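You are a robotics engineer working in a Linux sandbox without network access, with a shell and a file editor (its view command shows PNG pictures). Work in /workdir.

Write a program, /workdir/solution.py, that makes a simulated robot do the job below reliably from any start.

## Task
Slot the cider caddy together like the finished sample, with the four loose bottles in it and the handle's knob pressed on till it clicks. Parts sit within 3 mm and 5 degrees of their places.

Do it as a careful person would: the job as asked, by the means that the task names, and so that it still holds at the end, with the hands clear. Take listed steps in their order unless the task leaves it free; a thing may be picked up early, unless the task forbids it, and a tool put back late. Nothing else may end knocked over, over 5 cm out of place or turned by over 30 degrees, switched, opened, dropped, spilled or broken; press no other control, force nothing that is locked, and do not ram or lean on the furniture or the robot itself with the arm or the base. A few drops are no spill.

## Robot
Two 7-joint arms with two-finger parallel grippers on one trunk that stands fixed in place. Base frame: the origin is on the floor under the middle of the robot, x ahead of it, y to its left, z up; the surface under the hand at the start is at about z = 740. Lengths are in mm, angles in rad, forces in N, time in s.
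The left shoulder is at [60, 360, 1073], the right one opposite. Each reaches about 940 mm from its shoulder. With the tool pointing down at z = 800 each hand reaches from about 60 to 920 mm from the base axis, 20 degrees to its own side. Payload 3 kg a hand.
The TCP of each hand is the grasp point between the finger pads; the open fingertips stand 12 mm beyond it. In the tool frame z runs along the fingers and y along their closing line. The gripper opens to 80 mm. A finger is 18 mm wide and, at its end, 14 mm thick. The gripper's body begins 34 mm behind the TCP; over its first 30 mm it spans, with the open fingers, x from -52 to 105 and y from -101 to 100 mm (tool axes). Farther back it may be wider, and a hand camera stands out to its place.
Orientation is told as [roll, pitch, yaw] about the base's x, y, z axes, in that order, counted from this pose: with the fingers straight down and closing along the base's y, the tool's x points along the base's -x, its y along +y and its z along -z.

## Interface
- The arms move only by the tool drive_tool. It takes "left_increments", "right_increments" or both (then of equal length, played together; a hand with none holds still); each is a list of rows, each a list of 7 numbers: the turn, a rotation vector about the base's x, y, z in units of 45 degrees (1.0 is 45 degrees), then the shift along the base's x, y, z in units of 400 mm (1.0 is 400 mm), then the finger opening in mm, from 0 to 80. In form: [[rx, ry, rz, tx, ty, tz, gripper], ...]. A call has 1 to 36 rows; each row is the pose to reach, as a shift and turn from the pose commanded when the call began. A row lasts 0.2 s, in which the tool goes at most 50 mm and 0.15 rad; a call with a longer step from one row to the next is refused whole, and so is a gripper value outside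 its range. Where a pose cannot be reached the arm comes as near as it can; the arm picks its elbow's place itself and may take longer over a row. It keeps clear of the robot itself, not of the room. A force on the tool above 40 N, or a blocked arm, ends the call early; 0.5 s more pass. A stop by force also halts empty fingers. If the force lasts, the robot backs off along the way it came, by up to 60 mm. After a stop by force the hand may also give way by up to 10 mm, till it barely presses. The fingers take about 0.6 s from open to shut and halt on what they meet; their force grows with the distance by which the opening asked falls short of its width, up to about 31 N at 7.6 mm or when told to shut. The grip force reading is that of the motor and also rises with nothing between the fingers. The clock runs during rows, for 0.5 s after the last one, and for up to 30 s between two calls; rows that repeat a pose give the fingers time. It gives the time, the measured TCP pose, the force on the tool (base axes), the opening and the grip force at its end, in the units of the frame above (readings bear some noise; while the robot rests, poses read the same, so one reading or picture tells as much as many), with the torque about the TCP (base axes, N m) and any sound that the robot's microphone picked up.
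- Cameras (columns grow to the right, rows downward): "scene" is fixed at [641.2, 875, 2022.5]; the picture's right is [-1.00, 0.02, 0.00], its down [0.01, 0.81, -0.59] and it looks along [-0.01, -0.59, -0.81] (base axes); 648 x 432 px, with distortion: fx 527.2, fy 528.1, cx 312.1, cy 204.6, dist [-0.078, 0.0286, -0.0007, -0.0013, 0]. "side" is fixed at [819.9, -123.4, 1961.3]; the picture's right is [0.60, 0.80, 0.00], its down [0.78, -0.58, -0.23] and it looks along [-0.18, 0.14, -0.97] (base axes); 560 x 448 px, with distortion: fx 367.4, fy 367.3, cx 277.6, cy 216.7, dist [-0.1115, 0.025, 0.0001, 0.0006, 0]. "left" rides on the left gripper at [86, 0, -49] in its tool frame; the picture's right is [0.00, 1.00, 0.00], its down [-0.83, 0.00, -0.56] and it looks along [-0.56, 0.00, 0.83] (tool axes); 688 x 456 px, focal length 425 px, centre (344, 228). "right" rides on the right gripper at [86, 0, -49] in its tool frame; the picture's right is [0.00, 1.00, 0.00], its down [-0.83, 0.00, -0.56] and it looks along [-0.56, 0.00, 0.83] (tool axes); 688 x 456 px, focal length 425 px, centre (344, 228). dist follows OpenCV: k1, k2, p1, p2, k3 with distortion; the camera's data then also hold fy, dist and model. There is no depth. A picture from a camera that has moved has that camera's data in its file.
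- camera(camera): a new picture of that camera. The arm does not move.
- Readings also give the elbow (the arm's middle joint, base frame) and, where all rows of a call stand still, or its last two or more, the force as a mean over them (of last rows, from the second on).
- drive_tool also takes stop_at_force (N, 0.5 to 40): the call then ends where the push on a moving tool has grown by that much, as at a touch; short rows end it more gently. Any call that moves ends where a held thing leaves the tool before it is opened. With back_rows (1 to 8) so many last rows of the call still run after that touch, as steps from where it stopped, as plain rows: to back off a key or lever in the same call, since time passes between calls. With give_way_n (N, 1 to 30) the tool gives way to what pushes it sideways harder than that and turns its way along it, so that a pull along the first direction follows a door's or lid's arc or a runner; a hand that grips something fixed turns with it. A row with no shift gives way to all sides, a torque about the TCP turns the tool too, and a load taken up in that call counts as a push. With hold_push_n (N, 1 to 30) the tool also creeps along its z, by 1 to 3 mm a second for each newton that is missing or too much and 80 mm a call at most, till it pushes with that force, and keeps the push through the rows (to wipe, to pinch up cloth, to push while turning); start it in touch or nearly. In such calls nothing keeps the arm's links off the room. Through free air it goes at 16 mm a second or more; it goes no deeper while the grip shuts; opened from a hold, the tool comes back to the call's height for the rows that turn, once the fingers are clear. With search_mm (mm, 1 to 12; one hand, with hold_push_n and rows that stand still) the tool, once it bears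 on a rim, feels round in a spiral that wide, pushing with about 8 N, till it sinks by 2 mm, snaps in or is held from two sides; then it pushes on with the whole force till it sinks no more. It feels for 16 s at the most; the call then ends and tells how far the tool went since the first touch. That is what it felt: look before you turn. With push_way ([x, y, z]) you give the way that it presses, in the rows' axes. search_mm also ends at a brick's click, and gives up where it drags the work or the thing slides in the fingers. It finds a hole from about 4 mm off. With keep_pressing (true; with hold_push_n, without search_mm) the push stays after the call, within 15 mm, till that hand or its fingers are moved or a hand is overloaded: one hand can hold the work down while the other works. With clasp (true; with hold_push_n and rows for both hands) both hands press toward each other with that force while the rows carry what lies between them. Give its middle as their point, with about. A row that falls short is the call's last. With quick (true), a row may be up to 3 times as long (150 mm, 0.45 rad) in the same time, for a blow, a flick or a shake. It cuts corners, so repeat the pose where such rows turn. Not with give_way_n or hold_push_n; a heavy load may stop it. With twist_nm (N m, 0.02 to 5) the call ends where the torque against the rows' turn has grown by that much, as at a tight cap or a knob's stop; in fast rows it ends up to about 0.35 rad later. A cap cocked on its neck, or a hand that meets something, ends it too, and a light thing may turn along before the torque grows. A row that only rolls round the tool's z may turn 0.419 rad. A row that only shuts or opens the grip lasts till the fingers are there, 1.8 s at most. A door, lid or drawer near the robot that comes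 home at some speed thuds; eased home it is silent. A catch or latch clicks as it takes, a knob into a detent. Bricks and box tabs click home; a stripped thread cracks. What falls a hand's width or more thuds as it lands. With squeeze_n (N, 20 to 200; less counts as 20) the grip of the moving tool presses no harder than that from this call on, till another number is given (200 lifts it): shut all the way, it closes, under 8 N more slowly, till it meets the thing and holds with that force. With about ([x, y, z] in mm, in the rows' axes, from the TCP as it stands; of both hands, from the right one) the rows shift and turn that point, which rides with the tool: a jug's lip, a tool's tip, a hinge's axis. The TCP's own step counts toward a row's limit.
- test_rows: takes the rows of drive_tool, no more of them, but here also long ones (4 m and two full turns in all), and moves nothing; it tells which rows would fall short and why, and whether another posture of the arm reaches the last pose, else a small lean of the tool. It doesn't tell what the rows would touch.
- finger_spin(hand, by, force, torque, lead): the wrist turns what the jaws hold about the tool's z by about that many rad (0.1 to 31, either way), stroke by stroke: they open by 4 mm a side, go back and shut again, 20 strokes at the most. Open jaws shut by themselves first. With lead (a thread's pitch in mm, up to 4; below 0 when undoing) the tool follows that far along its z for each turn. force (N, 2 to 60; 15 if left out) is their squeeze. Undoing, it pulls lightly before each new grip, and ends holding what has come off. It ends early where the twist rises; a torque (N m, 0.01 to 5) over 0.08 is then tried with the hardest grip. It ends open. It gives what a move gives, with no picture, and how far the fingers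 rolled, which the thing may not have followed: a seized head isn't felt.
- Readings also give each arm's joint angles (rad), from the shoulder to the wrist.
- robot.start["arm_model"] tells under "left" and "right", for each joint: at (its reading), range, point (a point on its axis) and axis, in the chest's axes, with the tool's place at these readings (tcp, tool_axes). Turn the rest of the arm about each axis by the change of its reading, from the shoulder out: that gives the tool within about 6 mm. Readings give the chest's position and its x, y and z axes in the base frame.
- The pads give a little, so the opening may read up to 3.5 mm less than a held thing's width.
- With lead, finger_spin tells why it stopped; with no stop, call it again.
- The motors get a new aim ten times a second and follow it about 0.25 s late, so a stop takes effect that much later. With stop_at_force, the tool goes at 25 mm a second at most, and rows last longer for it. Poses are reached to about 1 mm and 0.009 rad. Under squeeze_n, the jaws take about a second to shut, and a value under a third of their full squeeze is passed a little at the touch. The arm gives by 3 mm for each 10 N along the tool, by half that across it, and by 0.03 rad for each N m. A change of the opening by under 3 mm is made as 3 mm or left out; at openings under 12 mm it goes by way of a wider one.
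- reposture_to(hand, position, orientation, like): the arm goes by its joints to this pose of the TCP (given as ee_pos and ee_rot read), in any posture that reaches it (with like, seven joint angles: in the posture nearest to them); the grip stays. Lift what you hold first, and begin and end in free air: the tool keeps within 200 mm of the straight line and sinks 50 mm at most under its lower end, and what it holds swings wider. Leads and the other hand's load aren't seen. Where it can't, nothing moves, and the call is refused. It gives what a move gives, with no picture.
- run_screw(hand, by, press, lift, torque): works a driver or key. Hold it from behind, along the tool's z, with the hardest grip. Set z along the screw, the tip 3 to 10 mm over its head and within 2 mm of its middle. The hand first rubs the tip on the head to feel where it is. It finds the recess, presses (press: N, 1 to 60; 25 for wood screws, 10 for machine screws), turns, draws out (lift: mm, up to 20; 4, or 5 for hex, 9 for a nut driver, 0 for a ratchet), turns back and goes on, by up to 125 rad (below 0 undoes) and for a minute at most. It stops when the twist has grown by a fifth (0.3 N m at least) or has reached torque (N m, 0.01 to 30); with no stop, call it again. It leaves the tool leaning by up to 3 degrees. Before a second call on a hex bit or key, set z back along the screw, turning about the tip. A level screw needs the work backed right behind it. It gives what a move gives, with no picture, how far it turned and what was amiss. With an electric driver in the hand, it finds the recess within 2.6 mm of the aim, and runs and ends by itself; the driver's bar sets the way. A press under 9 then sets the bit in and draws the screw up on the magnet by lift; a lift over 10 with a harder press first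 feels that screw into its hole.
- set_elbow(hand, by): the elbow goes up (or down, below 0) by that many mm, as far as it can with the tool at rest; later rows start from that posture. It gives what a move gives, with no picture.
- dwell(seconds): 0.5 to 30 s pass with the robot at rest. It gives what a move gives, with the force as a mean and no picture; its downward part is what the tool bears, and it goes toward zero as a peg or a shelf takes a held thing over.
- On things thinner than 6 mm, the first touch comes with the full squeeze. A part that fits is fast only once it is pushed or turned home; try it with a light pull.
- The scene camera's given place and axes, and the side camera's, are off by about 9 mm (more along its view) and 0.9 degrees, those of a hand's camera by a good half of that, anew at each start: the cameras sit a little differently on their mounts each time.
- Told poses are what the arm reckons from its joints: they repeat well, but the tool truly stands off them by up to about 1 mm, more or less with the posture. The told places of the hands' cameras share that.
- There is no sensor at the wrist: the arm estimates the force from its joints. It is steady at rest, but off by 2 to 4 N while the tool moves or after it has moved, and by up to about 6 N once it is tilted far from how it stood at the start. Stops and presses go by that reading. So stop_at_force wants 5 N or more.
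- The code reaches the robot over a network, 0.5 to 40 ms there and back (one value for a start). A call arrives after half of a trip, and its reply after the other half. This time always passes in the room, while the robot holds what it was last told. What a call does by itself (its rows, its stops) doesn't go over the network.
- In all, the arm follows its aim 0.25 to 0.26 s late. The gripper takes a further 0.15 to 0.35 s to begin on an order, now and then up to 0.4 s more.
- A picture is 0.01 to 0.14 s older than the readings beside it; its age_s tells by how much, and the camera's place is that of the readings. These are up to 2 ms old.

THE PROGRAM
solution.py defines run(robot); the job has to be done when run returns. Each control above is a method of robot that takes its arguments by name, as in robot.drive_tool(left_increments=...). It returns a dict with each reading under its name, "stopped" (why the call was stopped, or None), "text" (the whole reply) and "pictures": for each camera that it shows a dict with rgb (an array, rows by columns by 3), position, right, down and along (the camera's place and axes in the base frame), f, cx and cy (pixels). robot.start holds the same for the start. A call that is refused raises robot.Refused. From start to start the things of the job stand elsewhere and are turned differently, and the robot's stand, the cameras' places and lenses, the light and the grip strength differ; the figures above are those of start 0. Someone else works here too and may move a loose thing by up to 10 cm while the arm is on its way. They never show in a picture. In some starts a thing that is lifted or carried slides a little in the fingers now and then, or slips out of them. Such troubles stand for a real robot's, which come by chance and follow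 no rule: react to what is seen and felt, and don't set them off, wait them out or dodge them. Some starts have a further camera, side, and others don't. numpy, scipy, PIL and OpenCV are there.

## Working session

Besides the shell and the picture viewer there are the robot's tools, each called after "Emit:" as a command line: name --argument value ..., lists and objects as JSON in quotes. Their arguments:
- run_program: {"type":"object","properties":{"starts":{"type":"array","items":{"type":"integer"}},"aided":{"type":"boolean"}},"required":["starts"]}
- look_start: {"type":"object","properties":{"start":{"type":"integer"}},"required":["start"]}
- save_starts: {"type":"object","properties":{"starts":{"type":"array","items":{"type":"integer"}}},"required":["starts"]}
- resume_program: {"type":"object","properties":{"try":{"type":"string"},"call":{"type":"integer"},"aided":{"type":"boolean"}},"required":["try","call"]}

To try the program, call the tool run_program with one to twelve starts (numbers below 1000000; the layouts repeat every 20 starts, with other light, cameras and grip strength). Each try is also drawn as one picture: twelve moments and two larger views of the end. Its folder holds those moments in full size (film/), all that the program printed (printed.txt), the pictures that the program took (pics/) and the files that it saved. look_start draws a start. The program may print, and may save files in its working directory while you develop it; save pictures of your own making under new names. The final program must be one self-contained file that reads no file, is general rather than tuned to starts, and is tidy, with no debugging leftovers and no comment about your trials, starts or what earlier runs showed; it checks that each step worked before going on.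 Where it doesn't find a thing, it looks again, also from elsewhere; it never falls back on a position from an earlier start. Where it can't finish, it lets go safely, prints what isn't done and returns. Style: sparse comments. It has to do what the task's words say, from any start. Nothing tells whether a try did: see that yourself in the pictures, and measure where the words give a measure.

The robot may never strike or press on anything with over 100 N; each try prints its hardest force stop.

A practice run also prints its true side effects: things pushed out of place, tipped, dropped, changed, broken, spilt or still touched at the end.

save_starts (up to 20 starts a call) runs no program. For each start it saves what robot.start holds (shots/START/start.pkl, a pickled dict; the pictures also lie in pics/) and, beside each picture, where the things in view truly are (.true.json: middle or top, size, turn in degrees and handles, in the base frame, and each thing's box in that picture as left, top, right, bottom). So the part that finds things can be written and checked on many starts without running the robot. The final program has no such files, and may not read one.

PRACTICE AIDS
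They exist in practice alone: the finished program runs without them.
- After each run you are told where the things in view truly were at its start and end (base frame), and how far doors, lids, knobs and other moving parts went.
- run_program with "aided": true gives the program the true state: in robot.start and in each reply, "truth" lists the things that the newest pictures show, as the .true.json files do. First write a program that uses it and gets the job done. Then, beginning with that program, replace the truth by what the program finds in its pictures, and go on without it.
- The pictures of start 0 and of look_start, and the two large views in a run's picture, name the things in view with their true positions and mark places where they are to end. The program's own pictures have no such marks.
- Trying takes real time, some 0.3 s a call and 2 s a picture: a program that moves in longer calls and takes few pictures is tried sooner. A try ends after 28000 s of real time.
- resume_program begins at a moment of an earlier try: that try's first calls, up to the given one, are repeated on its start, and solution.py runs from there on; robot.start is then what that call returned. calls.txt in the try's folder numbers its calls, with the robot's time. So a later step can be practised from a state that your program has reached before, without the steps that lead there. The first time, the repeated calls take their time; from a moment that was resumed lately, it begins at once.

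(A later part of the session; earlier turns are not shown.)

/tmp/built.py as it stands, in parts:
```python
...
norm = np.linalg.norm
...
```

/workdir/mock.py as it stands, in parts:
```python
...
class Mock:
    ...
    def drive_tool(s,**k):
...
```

```bash
cd /workdir; for f in rp.py rp2.py rp3.py exp.py hooks.py mkres.py q.py p.py; do echo "=== $f"; head -c 2500 $f; done
```

```text
=== rp.py
# offline: free fit of handle and caddy in pictures of an un-aided try
import glob,json,pickle,sys
from PIL import Image
exec(''.join(open(f).read() for f in sorted(glob.glob('/workdir/src/*.py'))))
np.set_printoptions(precision=2,suppress=True,linewidth=200)
SH={s.name:s for s in (FLOOR,END,RAIL,PEG,RACK,REST,LOWER,UPPER,HOLDER,KNOB,HANDLE,BOTTLE)}
def load(d,n,mounts):
    f=glob.glob(d+'/pics/%03d_*.png'%n)[0];side=f.split('_')[-1][:-4];p=json.load(open(f[:-3]+'json'));p['rgb']=np.array(Image.open(f).convert('RGB'))
    cam=pose(p['position'],Rotation.from_matrix(np.array([p['right'],p['down'],p['along']]).T).as_matrix());tool=cam@inv(LENS)
    v=View(p,tool,mounts[side],[]);v.tool=tool;v.rgb=p['rgb'];v.side=side;return v
def draw(v,things,name,s=2):
    im=cv2.resize(v.rgb,None,fx=s,fy=s,interpolation=cv2.INTER_CUBIC)
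    for t in things:
        e=Edges(v,t,[o for o in things if o is not t],3)
        for q in v.project(apply(t.T,e.points)): cv2.circle(im,tuple(np.round((q+.5)*s-.5).astype(int)),1,(255,0,0),-1)
    Image.fromarray(im).save(name)
if __name__=='__main__':
    w=pickle.load(open('runs/028_start103/s17.pkl','rb'));meta=pickle.load(open('runs/028_start103/s17.meta','rb'))
    mounts={}
    for k,T in w[1].items(): mounts[k]=Mount();mounts[k].T=T
    things=[Thing(SH[n],T) for n,T in w[0]];floor=things[meta['floor']];mem=[floor]+[things[k] for k in meta['seats'] if k is not None]
    d='runs/027_start103'
    for a,b in [(742,743),(748,749),(754,755),(770,771),(795,796),(820,821),(842,843),(865,866),(870,871),(892,893),(917,918),(946,947)]:
        L,R=load(d,a,mounts),load(d,b,mounts);L.hands=fingers(BLIND,L.tool,27);R.hands=fingers(BLIND,R.tool,80)+[Thing(PALM,L.tool)]+fingers(FINGER,L.tool,27)
        q=fit({t:PLAY[t.shape] for t in mem if t.shape not in(BOTTLE,LOWER,UPPER)},[L,R],mem,NEAR,[(mem,floor.T,spread(5,.15,.6,2))])
        g=GRASPS[HANDLE];best=None
        for gr in g:
            h=Thing(HANDLE,L.tool@inv(gr.T));T0=h.T
            qq=fit({h:FIXED},[L,R],mem,FAR,[([h],L.tool@at(z=PAD),TURNING)])
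            if best is None or qq[h][0]>best[0][0]: best=qq[h],h,T0
        s,h,T0=best
        tip=lambda T:apply(inv(floor.T),apply(T,(0,0,187)))
        print(a,'floor',floor.p,round(heading(floor.T),1),'fit',np.round(s,2),'nominal tip',tip(T0),'fitted tip',tip(h.T),'head',apply(inv(floor.T),h.p),'tcp',apply(inv(floor.T),L.tool[:3,3]))
        if a in(742,770): draw(R,mem+[h],'/tmp/r%d.png'%a);draw(L,mem+[h],'/tmp/l%d.png'%a)
=== rp2.py
from rp import *
import re
d='runs/027_start103';F=at(623,-8.8,740,73.9)
for f in sorted(glob.glob(d+'/pics/*.json'),key=lambda f:int(re.findall(r'(\d+)_\w+\.json',f)[0])):
    n=int(re.findall(r'(\d+)_\w+\.json',f)[0])
    if 740<n<1025:
        p=json.load(open(f));cam=pose(p['position'],Rotation.from_matrix(np.array([p['right'],p['down'],p['along']]).T).as_matrix());tool=inv(F)@cam@inv(LENS)
        print(f.split('/')[-1][:-5],tool[:3,3],end='\n' if 'right' in f else '   ')
=== rp3.py
from rp import *
w=pickle.load(open('runs/028_start103/s01.pkl','rb'))
mounts={}
for k,T in w[1].items(): mounts[k]=Mount();mounts[k].T=T
things=[Thing(SH[n],T) for n,T in w[0]];pair=[t for t in things if t.shape in(REST,HANDLE)];T0={t:t.T for t in pair}
d='runs/027_start103';H=[t for t in pair if t.shape is HANDLE][0];floor=[t for t in things if t.shape is FLOOR][0]
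print('before: head',H.p,'tip',apply(H.T,(0,0,187)),'floor',floor.p,heading(floor.T))
vs=[load(d,n,mounts) for n in(202,210,262)];best=None
for yaw in(0,8,15):
  for dx in(0,15,30):
    restore_poses(T0);c=at(*H.middle[:2],0)
    for t in pair: t.T=at(dx,0,0)@c@at(yaw=yaw)@inv(c)@t.T
    q=fit({t:FIXED for t in pair},vs,[],FAR,[(pair,pose(pair[0].middle),spread(15,.1,.5,10))])
    if best is None or q[H][0]>best[0][0]: best=q[H],H.T
print('after',best[0],'head',best[1][:3,3],'tip',apply(best[1],(0,0,187)))
floor.T=shifted(floor.T,[60,0,0]);q=fit({floor:spread(.3,.3)},[load(d,n,mounts) for n in(157,176,180)],[],FAR+FAR,[([floor],pose(floor.middle),spread(20,.1,.5,10))]);print('moved floor',q[floor],floor.p,heading(floor.T))
L,R=load(d,201,mounts),load(d,202,mounts);L.hands=fingers(BLIND,L.tool,44);R.hands=[Thing(PALM,L.tool)]
print('tool',L.tool[:3,3],L.tool[:3,2],load(d,189,mounts).tool[:3,3])
for sw in(0,4,8,-4):
    floor.T=shifted(at(623,-9,740,74),25*Z);pad=L.tool@at(z=PAD);floor.T=pad@spin(Y,sw)@inv(pad)@floor.T
    q=fit({floor:FIXED},[L,R],[],FAR,[([floor],pad,TURNING)]);print(sw,q[floor],floor.p,'tilt',np.degrees(np.arccos(floor.T[2,2])),'lowest',floor.lowest)
=== exp.py
INJECT={}
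=== hooks.py


import pickle as _pk, time as _time, traceback as _tb
class _Log:
    def __init__(s,r): s._r=r; s.start=r.start; s.Refused=r.Refused; s.log=[('start',{},s._slim(r.start))]; s.pics=0
    def _slim(s,o): return {k:(v if k!='pictures' else {c:{a:b for a,b in p.items() if a!='rgb'} for c,p in v.items()}) for k,v in o.items()}
    def __getattr__(s,n):
        def f(**k):
            try: o=getattr(s._r,n)(**k)
            except s.Refused as e:
                s.log.append((n,dict(k,why=str(e)),None)); raise
            s.log.append((n,k,s._slim(o)))
            if n=='camera': s.pics+=1
            elif n!='test_rows':
                ex=[(x+' '+str(o[x]))[:150] for x in o if not x.startswith(('left_','right_','chest')) and 'joints allow' not in x and x not in('stopped','text','time_s','truth','pictures','arm_model','stops so far') and 'changed by as much' not in str(o[x])]
                if ex: note('  REPLY',len(s.log)-1,ex)
            return o
        return f
_SH={s.name:s for s in (FLOOR,END,RAIL,PEG,RACK,REST,LOWER,UPPER,HOLDER,KNOB,HANDLE,BOTTLE)}
def dump(b,tag):
    r=b.left.robot;ix=lambda t:None if t is None else b.things.index(t)
    _pk.dump(([(t.name,t.T) for t in b.things],{a.side:a.mount.T for a in b.arms},b.outline),open(tag+'.pkl','wb'))
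    _pk.dump(dict(calls=len(r.log)-1+_BASE[0],start={k:r.start[k] for k in('arm_model','chest position','chest axes')},floor=ix(b.floor),site=b.site,laid=b.laid,inspected=b.inspected,
        slide=[(ix(t),T) for t,T in b.to_slide.items()],seats=[ix(s.thing) for s in b.seats],sample=[ix(t) for t in b.sample],
        arms=[(a.aim,a.opening,a.T,a.width,a.q) for a in b.arms]),open(tag+'.meta','wb'))
_BASE=[0]
def restore(robot,state):
    (th,ms,ol),meta=state;_BASE[0]=meta['calls']
    robot.start={**meta['start'],**{k:v for k,v in robot.start.items() if k!='arm_model'}}
    for h in('left','right'): robot.start.setdefault(h+'_ee_pos',[0,0,0]);robot.start.setdefault(h+'_ee_rot',[0,0,0]);robot.start.setdefault(h+'_force',[0,0,0]);robot.start.setdefault(h+'_width',0);robot.start.setdefault(h+'_joint angles',[0]*7)
    b=Job(robot);b.things+=[Thing(_SH[n],np.array(T)) for n,T in th];b.outline=np.array(ol,np.float32);b.sample=[b.things[k] for k in meta['sample']]
    for a,(aim,op,T,w,q) in zip(b.arms,meta['arms']): a.mount.T=np.array(ms[a.side]);a.opening=op;a.aim=np.array(aim);a.T=np.array(T);a.width=w;a.q=np.array(q)
    b.floor=b.things[meta.get('floor') or 0];b.site=None if meta['site'] is None else np.=== mkres.py
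import sys,pickle,glob,os,numpy as np
run,st,tag,exp=int(sys.argv[1]),int(sys.argv[2]),sys.argv[3],sys.argv[4]
d=f'/workdir/runs/{run:03d}_start{st}/'
w=pickle.load(open(d+tag+'.pkl','rb'))
if os.path.exists(d+tag+'.meta'): meta=pickle.load(open(d+tag+'.meta','rb'))
else:
    log=pickle.load(open(d+'log.pkl','rb'));meta=dict(calls=len(log)-1,start={k:log[0][2][k] for k in('arm_model','chest position','chest axes')})
def plain(x):
    if isinstance(x,dict): return {k:plain(v) for k,v in x.items()}
    if isinstance(x,(list,tuple)): return [plain(v) for v in x]
    return x.tolist() if hasattr(x,'tolist') else x
src=''.join(open(f).read() for f in sorted(glob.glob('/workdir/src/*.py')))
open('/workdir/solution.py','w').write(src+'\nSTATE='+repr(plain((w,meta)))+'\n'+open(exp).read()+open('/workdir/hooks.py').read())
print('call',meta['calls'])
=== q.py
from p import *
sub(E_,'''            R, p, points, axes = self.forward(q)
            error = np.c_[(poses[:, :3, 3] - p) / 300, Rotation.from_matrix(poses[:, :3, :3] @ R.transpose(0, 2, 1)).as_rotvec()]
            J = np.concatenate([np.cross(axes, p[:, None] - points) / 300, axes], 2)
            H = J''','''            error, J = self.miss(q, poses)
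            H = J''')
sub(E_,'''    def solve(self, poses):
''','''    def miss(self, q, poses):
        """How far the tool is off the poses, and how each joint moves it."""
        R, p, points, axes = self.forward(q)
        error = np.c_[(poses[:, :3, 3] - p) / 300, Rotation.from_matrix(poses[:, :3, :3] @ R.transpose(0, 2, 1)).as_rotvec()]
        return error, np.concatenate([np.cross(axes, p[:, None] - points) / 300, axes], 2)

    def follow(self, q, poses):
        """Joint angles along the poses from q on: the robot moves its joints no more than it must, so the elbow may drift."""
        path = []
        for T in poses:
            (error,), (J,) = self.miss(q[None], T[None])
            q = np.clip(q + np.linalg.solve(J @ J.T + 1e-4 * np.eye(7), J @ error), *self.range.T)
            path.append(q)
        return path

    def raised(self, q, T):
        """The posture in which the tool stays at T and the elbow is up to ELBOW_LIFT higher."""
        first = height = self.links(q)[0, 2]
        while height < first + ELBOW_LIFT:
            swivel = np.linalg.svd(self.miss(q[None], T[None])[1][0].T)[2][-1]
            turned = max((self.follow(q + way * swivel, [T])[0] for way in (0.08, -0.08)), key=lambda q: self.links(q)[0, 2])
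            if self.links(turned)[0, 2] < height + 1:
                break
            q, height = turned, self.links(turned)[0, 2]
        return q

    def solve(self, poses):
''')
sub(E_,'''class Chain:
    """An arm's kinematics; the robot leans toward the posture EASY, each joint by its WEIGHT."""
''','''ELBOW_LIFT = 150


class Chain:
    """An arm's kinematics; plans are made for postures near EASY, each joint counting by its WEIGHT."""
''')
sub(E_,'hand=self.side, by=150)','hand=self.side, by=ELBOW_LIFT)')
sub(E_,'''        self.opening = self.opening if opening is None else opening
        reply = self.drive(self.paced(waypoints, speed))
''','''        self.mind_elbow(self.paced(waypoints, 36), 16)
        self.opening = self.opening if opening is None else opening
        reply = self.drive(self.paced(waypoints, speed))
''')
sub(E_,'''        count = int(norm=== p.py
import re
def sub(f,a,b,n=1):
    s=open(f).read()
    assert s.count(a)>=1,(f,a)
    assert n==0 or s.count(a)==n,(f,a,s.count(a))
    open(f,'w').write(s.replace(a,b))
def cut(f,a,b,new):
    s=open(f).read();i=s.index(a);j=s.index(b,i) if b else len(s)
    open(f,'w').write(s[:i]+new+s[j:])
G='/workdir/src/g_plan.py';H='/workdir/src/h_job.py';E_='/workdir/src/e_arm.py';F='/workdir/src/f_bench.py';D='/workdir/src/d_search.py';C='/workdir/src/c_vision.py';B='/workdir/src/b_parts.py';A='/workdir/src/a_geometry.py'
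```

```bash
cd /workdir && cat > solution.py <<'EOF'
import numpy as np
def run(robot):
    def show(tag,r):
        print(tag,{k:r[k] for k in r if k.startswith('right_') and 'joint' not in k and 'elbow' not in k},r.get('stopped'))
    def look():
        robot.camera(camera='right');r=robot.camera(camera='left')
        for t in r.get('truth',[]):
            if 'end' in str(t.get('name')) or 'floor' in str(t.get('name')): print('   ',{k:v for k,v in t.items() if k not in('box','size')})
    show('start',robot.start);print(robot.start['left_ee_pos'],robot.start['left_ee_rot']);look()
    show('open24',robot.drive_tool(right_increments=[[0,0,0,0,0,0,24]]*2));look()
    show('wait',robot.dwell(seconds=2));look()
    show('open36',robot.drive_tool(right_increments=[[0,0,0,0,0,0,36]]*2));look()
    show('open50',robot.drive_tool(right_increments=[[0,0,0,0,0,0,50]]*2));look()
    show('up6',robot.drive_tool(right_increments=[[0,0,0,0,0,k*2/400,50] for k in(1,2,3)]));look()
    show('up20',robot.drive_tool(right_increments=[[0,0,0,0,0,k*5/400,50] for k in(1,2,3)]));look()
EOF
```

```text
(no output)
```

Emit:
resume_program --try "039_start123" --call 280 --aided true

```text
start 123: the program ran to its end; ended at 486 s after 20 calls; force stops 0; side effects: none; picture: runs/040_start123/film.png
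truly, at the start (base frame, mm): caddy floor middle [514.0, -79.0, 754.0], turned 8.0 degrees; caddy divider middle [647.0, 212.0, 778.0], turned -33.0 degrees; caddy divider middle [660.0, -211.0, 778.0], turned 2.0 degrees; caddy end middle [707.0, 304.0, 849.0], turned -33.0 degrees; locking peg middle [574.0, 51.0, 766.0], turned -7.0 degrees; caddy rail middle [677.0, 258.0, 773.0], turned -33.0 degrees; caddy end middle [663.0, -321.0, 849.0], turned 2.0 degrees; locking peg middle [449.0, -380.0, 766.0], turned -131.0 degrees; caddy rail middle [661.0, -266.0, 773.0], turned 2.0 degrees; pear cider bottle middle [743.0, 450.0, 806.0], turned 154.0 degrees; pear cider bottle middle [509.0, 381.0, 806.0], turned 147.0 degrees; pear cider bottle middle [727.0, -406.0, 806.0], turned -161.0 degrees; pear cider bottle middle [573.0, -420.0, 806.0], turned -114.0 degrees; caddy handle middle [485.0, 117.0, 764.0], turned 14.0 degrees; handle knob middle [666.0, -517.0, 751.0], turned 42.0 degrees; key holder middle [500.0, -240.0, 755.0], turned -90.0 degrees
truly, at the end (base frame, mm): caddy floor middle [622.0, -11.0, 754.0], turned 74.0 degrees; caddy divider middle [621.0, -13.0, 798.0], turned -105.0 degrees; caddy divider middle [621.0, -12.0, 798.0], turned -15.0 degrees; caddy end middle [642.0, 59.0, 841.0], turned -16.0 degrees; locking peg middle [516.0, 280.0, 766.0], turned 172.0 degrees; caddy rail middle [677.0, 258.0, 773.0], turned -33.0 degrees; caddy end middle [601.0, -89.0, 841.0], turned -16.0 degrees; locking peg middle [449.0, -380.0, 766.0], turned -131.0 degrees; caddy rail middle [661.0, -266.0, 773.0], turned 2.0 degrees; pear cider bottle middle [743.0, 450.0, 806.0], turned 154.0 degrees; pear cider bottle middle [509.0, 381.0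, 806.0], turned 147.0 degrees; pear cider bottle middle [727.0, -406.0, 806.0], turned -161.0 degrees; pear cider bottle middle [573.0, -420.0, 806.0], turned -114.0 degrees; caddy handle middle [485.0, 117.0, 764.0], turned 14.0 degrees; handle knob middle [666.0, -517.0, 751.0], turned 42.0 degrees; key holder middle [500.0, -240.0, 755.0], turned -90.0 degrees
d', 'centre': [642.0, 59.0, 841.0], 'yaw': -16.0, 'tilt': 0, 'foot_top_z': [740.0, 942.0]}
    {'name': 'caddy end', 'centre': [601.0, -86.0, 841.0], 'yaw': -16.0, 'tilt': 1, 'foot_top_z': [740.0, 942.0]}
open36 {'right_ee_pos': [603.7, -78.4, 938.5], 'right_ee_rot': [0.004, 0.01, -0.272], 'right_force': [1.0, 0.9, 1.6], 'right_mean force': [0.69, 0.9, 1.64], 'right_ft_torque': [-0.06, 0.16, -0.2], 'right_width': 35.5, 'right_gripper_force': 0.1} None
    {'name': 'caddy floor', 'centre': [622.0, -11.0, 754.0], 'yaw': 74.0, 'tilt': 0, 'foot_top_z': [740.0, 768.0]}
    {'name': 'caddy end', 'centre': [642.0, 59.0, 841.0], 'yaw': -16.0, 'tilt': 0, 'foot_top_z': [740.0, 942.0]}
    {'name': 'caddy end', 'centre': [601.0, -89.0, 841.0], 'yaw': -16.0, 'tilt': 0, 'foot_top_z': [740.0, 942.0]}
open50 {'right_ee_pos': [603.7, -78.3, 938.5], 'right_ee_rot': [0.004, 0.01, -0.272], 'right_force': [0.8, 0.8, 1.6], 'right_mean force': [0.85, 0.87, 1.62], 'right_ft_torque': [-0.06, 0.13, -0.2], 'right_width': 49.6, 'right_gripper_force': 0.0} None
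    {'name': 'caddy floor', 'centre': [622.0, -11.0, 754.0], 'yaw': 74.0, 'tilt': 0, 'foot_top_z': [740.0, 768.0]}
    {'name': 'caddy end', 'centre': [642.0, 59.0, 841.0], 'yaw': -16.0, 'tilt': 0, 'foot_top_z': [740.0, 942.0]}
    {'name': 'caddy end', 'centre': [601.0, -89.0, 841.0], 'yaw': -16.0, 'tilt': 0, 'foot_top_z': [740.0, 942.0]}
up6 {'right_ee_pos': [603.6, -78.5, 944.6], 'right_ee_rot': [0.004, 0.01, -0.272], 'right_force': [0.3, 1.0, 0.8], 'right_ft_torque': [-0.12, -0.05, -0.05], 'right_width': 49.6, 'right_gripper_force': 0.1} None
    {'name': 'caddy floor', 'centre': [622.0, -11.0, 754.0], 'yaw': 74.0, 'tilt': 0, 'foot_top_z': [740.0, 768.0]}
    {'name': 'caddy end', 'centre': [642.0, 59.0, 841.0], 'yaw': -16.0, 'tilt': 0, 'foot_top_z': [740.0, 942.0]}
    {'name': 'caddy end', 'centre': [601.0, -89.0, 841.0], 'yaw': -16.0, 'tilt': 0, 'foot_top_z': [740.0, 942.0]}
up20 {'right_ee_pos': [603.2, -78.4, 959.4], 'right_ee_rot': [0.004, 0.012, -0.272], 'right_force': [-0.7, 0.8, 0.4], 'right_ft_torque': [-0.17, -0.1, -0.09], 'right_width': 49.6, 'right_gripper_force': 0.0} None
    {'name': 'caddy floor', 'centre': [622.0, -11.0, 754.0], 'yaw': 74.0, 'tilt': 0, 'foot_top_z': [740.0, 768.0]}
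    {'name': 'caddy end', 'centre': [642.0, 59.0, 841.0], 'yaw': -16.0, 'tilt': 0, 'foot_top_z': [740.0, 942.0]}
    {'name': 'caddy end', 'centre': [601.0, -89.0, 841.0], 'yaw': -16.0, 'tilt': 0, 'foot_top_z': [740.0, 942.0]}
```

```bash
cd /workdir && cp final_038.py solution.py; cat runs/040_start123/printed.txt | cut -c1-330 | head -20; ls runs/040_start123/pics | grep png | tr '\n' ' '; python3 - <<'EOF'
import glob
from PIL import Image,ImageDraw
fs=sorted(glob.glob('/workdir/runs/040_start123/pics/*_right.png'))
fs=[f for f in fs if '000_' not in f][-7:]
im=Image.new('RGB',(400*4,456*2))
for i,f in enumerate(fs):
    im.paste(Image.open(f).crop((130,0,530,456)),(i%4*400,i//4*456));ImageDraw.Draw(im).text((i%4*400+3,i//4*456+3),f.split('/')[-1],fill='red')
im.save('/tmp/a.png')
EOF
```

```text
start {'right_ee_pos': [603.7, -79.3, 938.8], 'right_ee_rot': [0.004, 0.012, -0.272], 'right_force': [-0.5, 0.8, 0.6], 'right_ft_torque': [-0.16, 0.05, -0.13], 'right_width': 11.8, 'right_gripper_force': 42.2} None
[554.9, 118.8, 1057.6] [-0.002, -0.414, -1.394]
    {'name': 'caddy floor', 'centre': [622.0, -11.0, 754.0], 'yaw': 74.0, 'tilt': 0, 'foot_top_z': [740.0, 768.0]}
    {'name': 'caddy end', 'centre': [642.0, 59.0, 841.0], 'yaw': -16.0, 'tilt': 0, 'foot_top_z': [740.0, 942.0]}
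    {'name': 'caddy end', 'centre': [603.0, -80.0, 842.0], 'yaw': -16.0, 'tilt': 1, 'foot_top_z': [740.0, 943.0]}
open24 {'right_ee_pos': [603.7, -78.4, 938.5], 'right_ee_rot': [0.004, 0.01, -0.272], 'right_force': [0.4, 1.2, 1.5], 'right_mean force': [0.15, 0.78, 1.04], 'right_ft_torque': [-0.05, 0.1, -0.19], 'right_width': 23.7, 'right_gripper_force': 0.0} None
    {'name': 'caddy floor', 'centre': [622.0, -11.0, 754.0], 'yaw': 74.0, 'tilt': 0, 'foot_top_z': [740.0, 768.0]}
    {'name': 'caddy end', 'centre': [642.0, 59.0, 841.0], 'yaw': -16.0, 'tilt': 0, 'foot_top_z': [740.0, 942.0]}
    {'name': 'caddy end', 'centre': [601.0, -86.0, 841.0], 'yaw': -16.0, 'tilt': 1, 'foot_top_z': [740.0, 942.0]}
wait {'right_ee_pos': [603.7, -78.4, 938.5], 'right_ee_rot': [0.004, 0.01, -0.272], 'right_force': [0.4, 1.2, 1.5], 'right_mean force': [0.33, 1.1, 1.63], 'right_ft_torque': [-0.04, 0.11, -0.18], 'right_width': 23.7, 'right_gripper_force': 0.1} None
    {'name': 'caddy floor', 'centre': [622.0, -11.0, 754.0], 'yaw': 74.0, 'tilt': 0, 'foot_top_z': [740.0, 768.0]}
    {'name': 'caddy end', 'centre': [642.0, 59.0, 841.0], 'yaw': -16.0, 'tilt': 0, 'foot_top_z': [740.0, 942.0]}
    {'name': 'caddy end', 'centre': [601.0, -86.0, 841.0], 'yaw': -16.0, 'tilt': 1, 'foot_top_z': [740.0, 942.0]}
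open36 {'right_ee_pos': [603.7, -78.4, 938.5], 'right_ee_rot': [0.004, 0.01, -0.272], 'right_force': [1.0, 0.9, 1.6], 'right_mean force': [0.69, 0.9, 1.64], 'right_ft_torque': [-0.06, 0.16, -0.2], 'right_width': 35.5, 'right_gripper_force': 0.1} None
    {'name': 'caddy floor', 'centre': [622.0, -11.0, 754.0], 'yaw': 74.0, 'tilt': 0, 'foot_top_z': [740.0, 768.0]}
    {'name': 'caddy end', 'centre': [642.0, 59.0, 841.0], 'yaw': -16.0, 'tilt': 0, 'foot_top_z': [740.0, 942.0]}
    {'name': 'caddy end', 'centre': [601.0, -89.0, 841.0], 'yaw': -16.0, 'tilt': 0, 'foot_top_z': [740.0, 942.0]}
open50 {'right_ee_pos': [603.7, -78.3, 938.5], 'right_ee_rot': [0.004, 0.01, -0.272], 'right_force': [0.8, 0.8, 1.6], 'right_mean force': [0.85, 0.87, 1.62], 'right_ft_torque': [-0.06, 0.13, -0.2], 'right_width': 49.6, 'right_gripper_force': 0.0} None
    {'name': 'caddy floor', 'centre': [622.0, -11.0, 754.0], 'yaw': 74.0, 'tilt': 0, 'foot_top_z': [740.0, 768.0]}
    {'name': 'caddy end', 'centre': [642.0, 59.0, 841.0], 'yaw': -16.0, 'tilt': 0, 'foot_top_z': [740.0, 942.0]}
317_right.png 318_left.png 320_right.png 321_left.png 324_right.png 325_left.png 327_right.png 328_left.png 330_right.png 331_left.png 333_right.png 334_left.png 336_right.png 337_left.png 
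```

View /tmp/a.png

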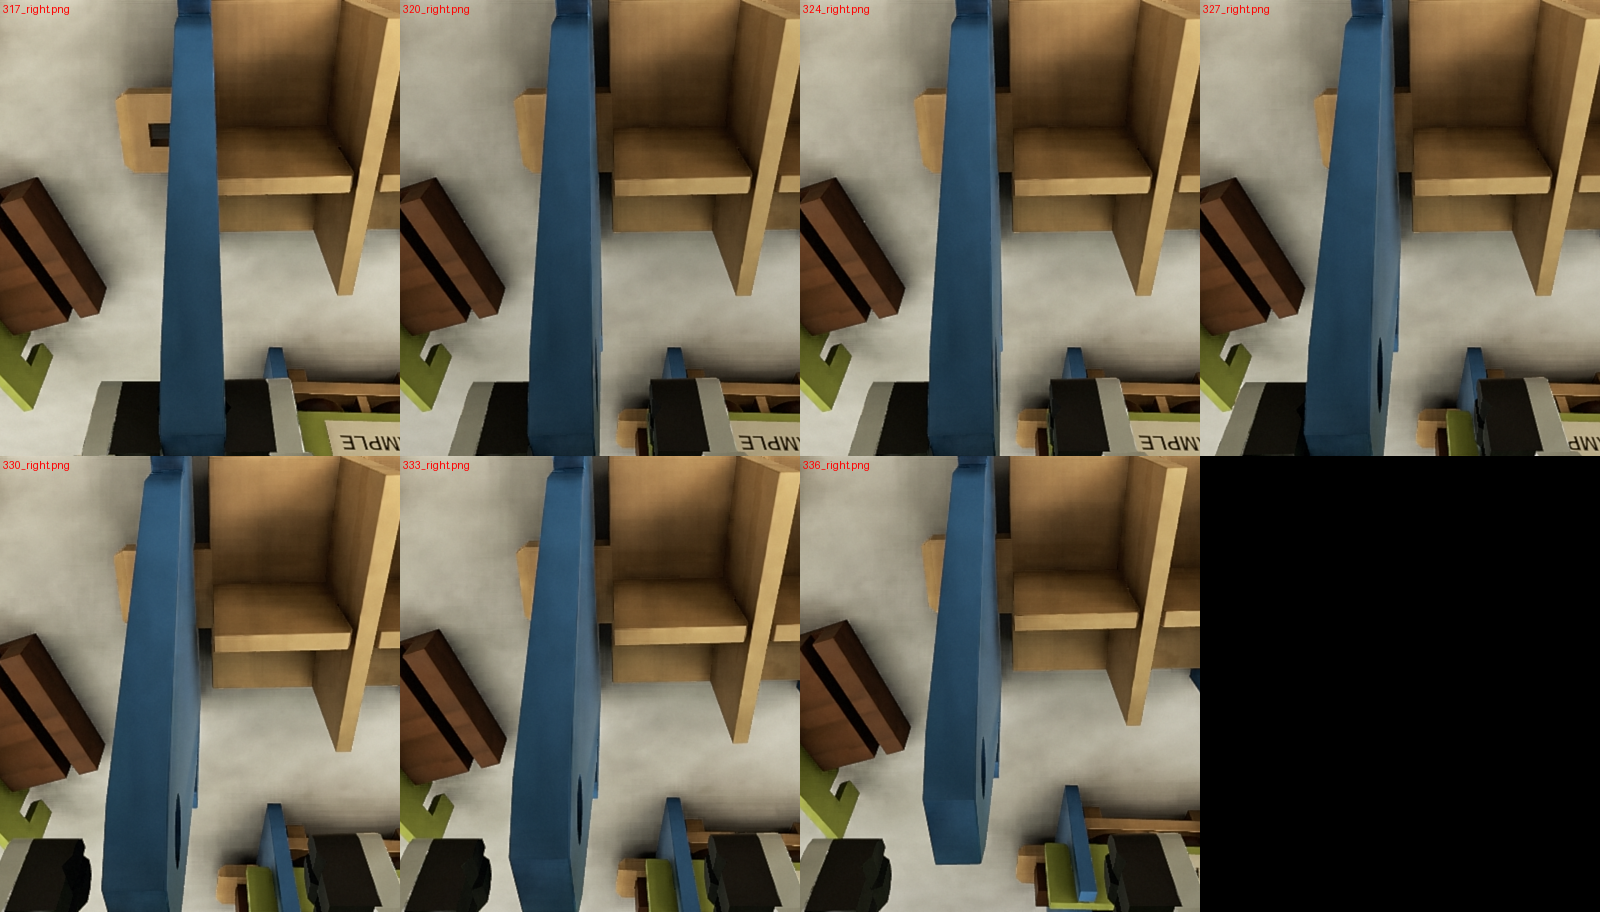

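```bash
cd /workdir && cat > solution.py <<'EOF'
import numpy as np
def run(robot):
    u,n=np.array([.963,-.269,0]),np.array([.269,.963,0]);Z=np.array([0,0,1.])
    S=dict(p=np.zeros(3))
    def go(a,b,c,w,k=3):
        t=a*u+b*n+c*Z;d=t-S['p'];S['p']=t
        k=max(k,int(np.linalg.norm(d)/5)+1)
        return robot.drive_tool(right_increments=[[0,0,0,*(d*min(j,k)/k/400).tolist(),w] for j in range(1,k+2)])
    def end():
        r=robot.camera(camera='right')
        e=min((t for t in r['truth'] if t['name']=='caddy end'),key=lambda t:t['centre'][1])
        return (np.array(e['centre'])-[603,-80,841])@n,e['tilt']
    go(0,0,0,24);go(0,0,0,50);off,_=end()
    spots=[(0,194),(0,193),(1.5,193),(0,192),(-1.5,192),(0,191),(0,195),(1,194),(-1,194),(0,190),(0,188),(0,193.5),(0,192.5),(0,194.5)]
    spots+=[(19,177),(19,179),(19,182),(17,178),(17,182),(19,186),(17,186),(-19,177),(-19,180),(-17,178),(-17,183),(-19,186),(21,178),(-21,178)]
    for x,z in spots:
        c=z-194.8
        go(x,off,c,50);r=go(x,off,c,0,5);go(x,0,c,0);a=end()
        go(x,0,c,24);b=end()
        go(x,0,c,50);off,t=end()
        print(x,z,'width',r['right_width'],'held %.1f'%a[0],'open24 %.1f'%b[0],'open50 %.1f'%off,t,flush=True)
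EOF
```

```text
(no output)
```

Emit:
resume_program --try "039_start123" --call 280 --aided true

```text
start 123: the program ran to its end; ended at 724 s after 227 calls; force stops 0; side effects: none; picture: runs/041_start123/film.png
truly, at the start (base frame, mm): caddy floor middle [514.0, -79.0, 754.0], turned 8.0 degrees; caddy divider middle [647.0, 212.0, 778.0], turned -33.0 degrees; caddy divider middle [660.0, -211.0, 778.0], turned 2.0 degrees; caddy end middle [707.0, 304.0, 849.0], turned -33.0 degrees; locking peg middle [574.0, 51.0, 766.0], turned -7.0 degrees; caddy rail middle [677.0, 258.0, 773.0], turned -33.0 degrees; caddy end middle [663.0, -321.0, 849.0], turned 2.0 degrees; locking peg middle [449.0, -380.0, 766.0], turned -131.0 degrees; caddy rail middle [661.0, -266.0, 773.0], turned 2.0 degrees; pear cider bottle middle [743.0, 450.0, 806.0], turned 154.0 degrees; pear cider bottle middle [509.0, 381.0, 806.0], turned 147.0 degrees; pear cider bottle middle [727.0, -406.0, 806.0], turned -161.0 degrees; pear cider bottle middle [573.0, -420.0, 806.0], turned -114.0 degrees; caddy handle middle [485.0, 117.0, 764.0], turned 14.0 degrees; handle knob middle [666.0, -517.0, 751.0], turned 42.0 degrees; key holder middle [500.0, -240.0, 755.0], turned -90.0 degrees
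truly, at the end (base frame, mm): caddy floor middle [624.0, -6.0, 754.0], turned 74.0 degrees; caddy divider middle [623.0, -8.0, 798.0], turned -105.0 degrees; caddy divider middle [623.0, -7.0, 798.0], turned -15.0 degrees; caddy end middle [644.0, 64.0, 841.0], turned -16.0 degrees; caddy rail middle [677.0, 258.0, 773.0], turned -33.0 degrees; caddy end middle [604.0, -78.0, 841.0], turned -16.0 degrees; locking peg middle [449.0, -380.0, 766.0], turned -131.0 degrees; caddy rail middle [661.0, -266.0, 773.0], turned 2.0 degrees; pear cider bottle middle [743.0, 450.0, 806.0], turned 154.0 degrees; pear cider bottle middle [509.0, 381.0, 806.0], turned 147.0 degrees; pear cider bottle middle [727.0, -406.0, 806.0], turned -161.0 degrees; pear cider bottle middle [573.0, -420.0, 806.0], turned -114.0 degrees; caddy handle middle [485.0, 117.0, 764.0], turned 14.0 degrees; handle knob middle [666.0, -517.0, 751.0], turned 42.0 degrees; key holder middle [500.0, -240.0, 755.0], turned -90.0 degrees; grooved holder middle [661.0, -266.0, 754.0], turned -88.0 degrees
0 194 width 11.8 held 0.0 open24 0.0 open50 0.0 0
0 193 width 11.8 held 1.0 open24 0.0 open50 1.2 0
1.5 193 width 11.8 held 1.2 open24 0.0 open50 0.0 0
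0 192 width 11.8 held 1.9 open24 1.9 open50 1.9 0
-1.5 192 width 11.8 held 1.9 open24 1.9 open50 1.9 0
0 191 width 11.8 held 1.9 open24 2.9 open50 2.9 0
0 195 width 11.8 held 1.0 open24 1.9 open50 1.9 0
1 194 width 11.8 held 1.9 open24 1.9 open50 1.9 0
-1 194 width 11.8 held 1.7 open24 1.7 open50 1.7 0
0 190 width 11.8 held 2.9 open24 2.9 open50 2.9 0
0 188 width 11.8 held 1.9 open24 1.9 open50 1.9 0
0 193.5 width 11.8 held 1.9 open24 1.9 open50 2.2 0
0 192.5 width 11.8 held 1.9 open24 3.2 open50 2.9 0
0 194.5 width 11.8 held 2.2 open24 1.9 open50 1.9 0
19 177 width 11.8 held 1.9 open24 1.9 open50 1.9 0
19 179 width 11.8 held 2.9 open24 3.2 open50 3.2 0
19 182 width 11.8 held 2.2 open24 3.2 open50 3.2 0
17 178 width 11.8 held 2.2 open24 3.2 open50 3.2 0
17 182 width 11.8 held 2.2 open24 3.2 open50 3.2 0
19 186 width 11.8 held 2.2 open24 3.4 open50 3.4 0
17 186 width 11.8 held 2.2 open24 3.4 open50 2.2 0
-19 177 width 11.8 held 2.2 open24 1.2 open50 2.2 0
-19 180 width 11.8 held 2.2 open24 2.2 open50 2.2 0
-17 178 width 11.8 held 2.2 open24 2.2 open50 2.5 0
-17 183 width 11.8 held 2.2 open24 3.2 open50 2.2 0
-19 186 width 11.8 held 2.2 open24 3.2 open50 2.2 0
21 178 width 11.8 held 2.2 open24 3.4 open50 3.2 0
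-21 178 width 11.8 held 1.2 open24 3.2 open50 2.2 0
```

```bash
cd /workdir && cp final_038.py solution.py; cat runs/041_start123/printed.txt; grep -h "^placed end" runs/0[12]*/printed.txt runs/03*/printed.txt | cut -c1-120 | awk '{print}' | sort -t'[' -k2 -n | tail -12; sed -n 110,330p src/g_plan.py
```

```text
0 194 width 11.8 held 0.0 open24 0.0 open50 0.0 0
0 193 width 11.8 held 1.0 open24 0.0 open50 1.2 0
1.5 193 width 11.8 held 1.2 open24 0.0 open50 0.0 0
0 192 width 11.8 held 1.9 open24 1.9 open50 1.9 0
-1.5 192 width 11.8 held 1.9 open24 1.9 open50 1.9 0
0 191 width 11.8 held 1.9 open24 2.9 open50 2.9 0
0 195 width 11.8 held 1.0 open24 1.9 open50 1.9 0
1 194 width 11.8 held 1.9 open24 1.9 open50 1.9 0
-1 194 width 11.8 held 1.7 open24 1.7 open50 1.7 0
0 190 width 11.8 held 2.9 open24 2.9 open50 2.9 0
0 188 width 11.8 held 1.9 open24 1.9 open50 1.9 0
0 193.5 width 11.8 held 1.9 open24 1.9 open50 2.2 0
0 192.5 width 11.8 held 1.9 open24 3.2 open50 2.9 0
0 194.5 width 11.8 held 2.2 open24 1.9 open50 1.9 0
19 177 width 11.8 held 1.9 open24 1.9 open50 1.9 0
19 179 width 11.8 held 2.9 open24 3.2 open50 3.2 0
19 182 width 11.8 held 2.2 open24 3.2 open50 3.2 0
17 178 width 11.8 held 2.2 open24 3.2 open50 3.2 0
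17 182 width 11.8 held 2.2 open24 3.2 open50 3.2 0
19 186 width 11.8 held 2.2 open24 3.4 open50 3.4 0
17 186 width 11.8 held 2.2 open24 3.4 open50 2.2 0
-19 177 width 11.8 held 2.2 open24 1.2 open50 2.2 0
-19 180 width 11.8 held 2.2 open24 2.2 open50 2.2 0
-17 178 width 11.8 held 2.2 open24 2.2 open50 2.5 0
-17 183 width 11.8 held 2.2 open24 3.2 open50 2.2 0
-19 186 width 11.8 held 2.2 open24 3.2 open50 2.2 0
21 178 width 11.8 held 2.2 open24 3.4 open50 3.2 0
-21 178 width 11.8 held 1.2 open24 3.2 open50 2.2 0
    """The lie, labelled so that a grasp comes from above and clears the table; None if it cannot."""
    T = min((lie @ twin for twin in twins(shape)), key=lambda T: (T @ grasp.T)[2, 2])
    tool = T @ grasp.T
    return T if tool[2, 2] < -0.3 and min(part.lowest for part in [Thing(PALM, tool)] + fingers(FINGER, tool, grasp.opening)) > 2 else None


def ladder(shape, onwards):
    """The lies by way of which a part can be brought into the grasp of one of some plans, each with the plan that takes it on."""
    rests, steps, plans = lies(shape), {}, onwards
    for _ in rests:
        for plan, (k, lie) in itertools.product(sorted(plans, key=lambda plan: plan.cost), enumerate(rests)):
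            if k not in steps and (T := suited(shape, plan.grasp, lie)) is not None:
                steps[k] = T, plan
        plans = [Plan(grasp.cost, arm=onwards[0].arm, grasp=grasp) for grasp in all_grasps(shape)
                 if shape in BOARDS or any(suited(shape, grasp, rests[k]) is not None for k in steps)]
    return [step for k, step in steps.items() if k or shape not in BOARDS]


class Plan:
    """An arm takes thing @ taken with a grasp and leaves it at goal @ put, coming in by the offsets in way.

    With a giver (a plan for the other arm) it takes the thing from that arm's hand, which waits at meeting.
    """

    def __init__(self, cost=np.inf, thing=None, arm=None, grasp=None, taken=None, put=None, goal=None, way=()):
        self.cost, self.thing, self.arm, self.grasp, self.taken, self.put = cost, thing, arm, grasp, taken, put
        self.goal, self.way, self.giver, self.meeting = goal, way, None, None


class Ground:
    """Distances to the things, each taken as solid down to the table."""
    CELL, LOW, SIZE = 4.0, np.array([100, -760, TABLE]), np.array([250, 380, 56])

    def __init__(self, things):
        patches = [patch for t in things for patch in np.split(apply(t.T, t.shape.corners), t.shape.cuts)]
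        height = np.full(self.SIZE[1::-1], -99, np.float32)
        for patch in sorted(patches, key=lambda patch: patch[:, 2].max()):
            cv2.fillPoly(height, [np.round((patch[:, :2] - self.LOW[:2]) / self.CELL).astype(np.int32)], patch[:, 2].max() - TABLE)
        level = np.array([cv2.distanceTransform((height < k * self.CELL).astype(np.uint8), cv2.DIST_L2, 5)
                          for k in range(self.SIZE[2])]).clip(0, 99) ** 2
        self.field = level.copy()
        for k in (1, 2, 3, 5, 7, 10):
            np.minimum(self.field[k:], level[:-k] + k * k, out=self.field[k:])

    def clearance(self, points):
        i, j, k = np.moveaxis(np.clip((points - self.LOW) / self.CELL + 0.5, 0, self.SIZE - 1).astype(int), -1, 0)
        return np.sqrt(self.field[k, j, i]) * self.CELL


def sheet(x, y, z, step=12):
    xs, ys = (np.linspace(-half, half, int(2 * half / step) + 1) for half in (x, y))
    return np.stack(np.meshgrid(xs, ys, [z]), -1).reshape(-1, 3)


def lane(side, pitch):
    """Points of the hand as it puts a peg in."""
    hand = apply(at(yaw=90 - 90 * side) @ hand_pose((PEG_X + 6, 0, 48), 180 * (pitch > 0), pitch, PAD), PALM.hull)
    hand = hand[hand[:, 2] < 120]
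    return hand[np.unique(np.round(hand / [24, 24, 10]), axis=0, return_index=True)[1]]


# The room that the work needs about the floor: for the ends, for the hand with a peg (either way up), for the hands above.
END_ROOM = sheet(135, 88, 0, 22)
LANES = [[lane(side, pitch) for pitch in (41, -59)] for side in (1, -1)]
HEAD_ROOM = np.r_[sheet(112, 112, 115, 40), sheet(100, 172, 125, 40), sheet(330, 100, 160, 40)]
BALLS = [Shape("ball", [Lathe(GREY, [(r * np.sin(a), -r * np.cos(a)) for a in np.linspace(0, np.pi, 9)])], 30) for r in Chain.BALLS + 15]
WORK = Shape("work", [block(GREY, (-150, 150), (-120, 120), (0, 200)), block(GREY, (-270, 270), (-100, 100), (0, 200))], 20)


class Planner(Bench):
    def __init__(self, robot):
        super().__init__(robot)
        self.seats, self.floor, self.site = make_seats(), None, None
        self.known_takes, self.misses, self.regrasps = {}, Counter(), Counter()

    def caddy(self):
        return [self.floor] + [seat.thing for seat in self.seats if seat.thing]

    def loose(self, shape):
        return [t for t in super().loose(shape) if all(t is not seat.thing for seat in self.seats)]

    def small(self):
        return [t for shape in SMALL for t in self.loose(shape)]

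    def open_seats(self):
        stage = min((seat.stage for seat in self.seats if not seat.thing), default=None)
        return [seat for seat in self.seats if seat.stage == stage and not seat.thing]

    def goal(self, seat):
        """Where a part has to go, given how the parts that take it stand; along the handle these sway, so there the floor counts."""
        nominal = T = self.floor.T @ seat.T
        anchors = [a for a in seat.anchors if a.thing]
        if len(anchors) == 1:
            T = anchors[0].thing.T @ inv(anchors[0].T) @ seat.T
        if len(anchors) == 2:
            joints = [np.r_[a.T[0, 3], seat.T[1, 3], seat.T[2, 3] + 40 * (seat.shape is RAIL)] for a in anchors]
            planned = apply(self.floor.T, joints)
            found = np.array([apply(a.thing.T @ inv(a.T), joint) for a, joint in zip(anchors, joints)])
            R = swing(planned[0] - planned[1], found[0] - found[1])
            T = pose(found.mean(0) + R @ (T[:3, 3] - planned.mean(0)), R @ T[:3, :3])
        return T @ at(z=apply(inv(T), nominal[:3, 3])[2]) if seat.shape in (HANDLE, KNOB) else T

    def way(self, seat):
        return seat.way @ (self.goal(seat) @ inv(seat.T))[:3, :3].T

    def stance(self, arm, poses, things, width):
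        """What it costs to have the hand at these poses, for nearness to the things and for awkward joints."""
        q, awkward = arm.chain.solve(poses)
        if not np.isfinite(awkward).all():
            return np.inf
        room = 14.0
        for T, joints in zip(poses, q):
            room = arm.room(T, things, width, NOTHING, joints, room)
            if room < 0.3:
                return np.inf
        return awkward.max() + 3.5 * ramp(room, 14, 2) ** 2 + 8 * ramp(room, 2.2, 0.3) + 5 * ramp(-arm.sign * poses[0][1, 3], 130, 350)

    def cheapest(self, arm, grasp, T, shape, judge, limit):
        """The twin of a part at T that suits a grasp best, and its cost."""
        options = [twin for twin in twins(shape) if (T @ twin @ grasp.T)[2, 2] < 0.17]
        best = limit, None
        if options:
            tools = [T @ twin @ grasp.T for twin in options]
            bias = np.array([abs(tool[2, 1]) * 6 + abs(arm.chain.twist(tool) - arm.chain.bearing(tool)) / 300 for tool in tools])
            bounds = arm.chain.solve(tools)[1] + bias
            for k in np.argsort(bounds):
                if bounds[k] < best[0]:
                    cost = judge(tools[k]) + bias[k]
                    if cost < best[0]:
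                        best = cost, options[k]
        return best

    @staticmethod
    def coming(tool):
        return [tool, backed(tool, 35), backed(tool, 75), shifted(tool, 40 * Z)]

    @staticmethod
    def going(tool, way):
        steps = [40 * Z] + [step * share for step in way for share in (0.5, 1)] + [step + 45 * Z for step in way[:1]]
        return [tool] + [shifted(tool, step) for step in steps]

    def taking(self, arm, grasp, thing, things):
        def judge(tool):
            if arm.room(tool, [thing], grasp.opening, NOTHING, limit=3) < 1.5:
                return np.inf
            return self.stance(arm, self.coming(tool), things, grasp.opening)

        key = arm, grasp, hash(b"".join(t.T.tobytes() for t in [thing] + things))
        if key not in self.known_takes:
            self.known_takes[key] = self.cheapest(arm, grasp, thing.T, thing.shape, judge, np.inf)
        return self.known_takes[key]

    @staticmethod
    def firm(shape, goal, things):
        """What a hand must keep clear of as it brings a part to the goal; the ends sway aside for the handle and its knob."""
        threading = shape in (HANDLE, KNOB) and goal[2, 3] > TABLE + 100
        return [t for t in things if not (threading and t.shape is END)]

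    def putting(self, arm, grasp, shape, goal, way, things, limit=np.inf):
        things = self.firm(shape, goal, things)
        return self.cheapest(arm, grasp, goal, shape, lambda tool: self.stance(arm, self.going(tool, way), things, grasp.release), limit)

    def surcharge(self, thing, arm, grasp):
        return grasp.cost + abs(thing.p[1] - 150 * arm.sign) / 600 + 1.2 * self.misses[thing, arm] + 3 * self.misses[thing, arm, grasp]

    def tightness(self, shape, goal, way, things):
        """What it costs that a part comes near other things on its way in."""
        path = [Thing(shape, shifted(goal, step * share)) for step in way for share in (0, 0.5, 1)]
        room = min((between(part, t, 10) for t in things if t not in self.caddy() for part in path), default=10)
        return 4 * ramp(room, 10, 3) + 6 * ramp(room, 3, 0.5) if room > 0.5 else np.inf

    def plan(self, thing, goal, way, ignored=(), in_hand=False, limit=9.0, arms=None, grasps=None):
        """The best way for one arm to take a thing and put it at the goal, coming in by the offsets in way."""
        things = [t for t in self.things if t is not thing and t not in ignored]
        best, tight = Plan(limit), self.tightness(thing.shape, goal, way, things)
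        for grasp, arm in itertools.product(sorted(grasps or GRASPS[thing.shape], key=lambda grasp: grasp.cost), arms or self.arms):
            cost = (grasp.cost if in_hand else self.surcharge(thing, arm, grasp)) + abs(goal[1, 3] - 150 * arm.sign) / 600 + tight
            if cost < best.cost:
                take_cost, taken = (0, at()) if in_hand else self.taking(arm, grasp, thing, things)
                if cost + take_cost < best.cost:
                    put_cost, put = self.putting(arm, grasp, thing.shape, goal, way, things, best.cost - cost - take_cost)
                    if put is not None:
                        best = Plan(cost + put_cost + take_cost, thing, arm, grasp, taken, put, goal, way)
        return best

    def takes(self, arm, thing, ignored=()):
        """Every way for an arm to take a thing as it lies, the best first."""
        things = [t for t in self.things if t is not thing and t not in ignored]
        options = [(grasp, *self.taking(arm, grasp, thing, things)) for grasp in all_grasps(thing.shape)]
        return sorted((Plan(cost + self.surcharge(thing, arm, grasp), thing, arm, grasp, taken)
                       for grasp, cost, taken in options if taken is not None), key=lambda plan: plan.cost)

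    def meeting(self, first, second, relative):
        """Where the giving hand waits for the taking one, which stands at relative to it; and the cost of that."""
        giver, taker, thing = first.arm, second.arm, first.thing
        hand = giver.body(at(), first.grasp.release, NOTHING)
        spare = min(between(a, b, 16) for by in (0, 30, -30) for a in hand
                    for b in taker.body(backed(relative, by) if by >= 0 else at(z=-by) @ relative, second.grasp.opening, NOTHING))
        if spare < 3:
            return np.inf, None
        turns = [hand_pose((0, 0, 0), yaw - 90 * giver.sign, lean) @ at(yaw=twist)
                 for yaw in (-60, -30, 0, 30, 60) for lean in (0, 25, 45, 65, 85) for twist in range(0, 360, 30)]
        turns = [T for T in turns if (T @ relative)[2, 2] < 0.1 and (T @ relative)[1, 2] * giver.sign > -0.2]
        if not turns:
            return np.inf, None

        def awkwardness(tools):
            return giver.chain.solve(tools)[1] + taker.chain.solve([T @ relative for T in tools])[1]

        easiest = np.argsort(awkwardness([shifted(T, (560, 0, 930)) for T in turns]))[:6]
        places = list(itertools.product((480, 560, 640), (-220, -110, 0, 110, 220), (860, 920, 980, 1050)))
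        tools = [shifted(turns[k], p) for k in easiest for p in places]
        costs = awkwardness(tools) + [(T[2, 3] - TABLE) / 150 + 2 * ramp(norm((T - self.floor.T)[:2, 3]), 220, 120) for T in tools]
        things = [t for t in self.things if t is not thing]
        for k in np.argsort(costs)[:np.isfinite(costs).sum()]:
            T, their = tools[k], tools[k] @ relative
            paths = {giver: [T, backed(T, 75)], taker: [their, backed(their, 75)]}
            if (giver.room(T, things, load=(thing.shape, inv(first.grasp.T))) > 25
                    and all(self.stance(arm, path, things, 80) < 4 for arm, path in paths.items())):
                return costs[k] + 3 * ramp(spare, 16, 3), T
        return np.inf, None
```

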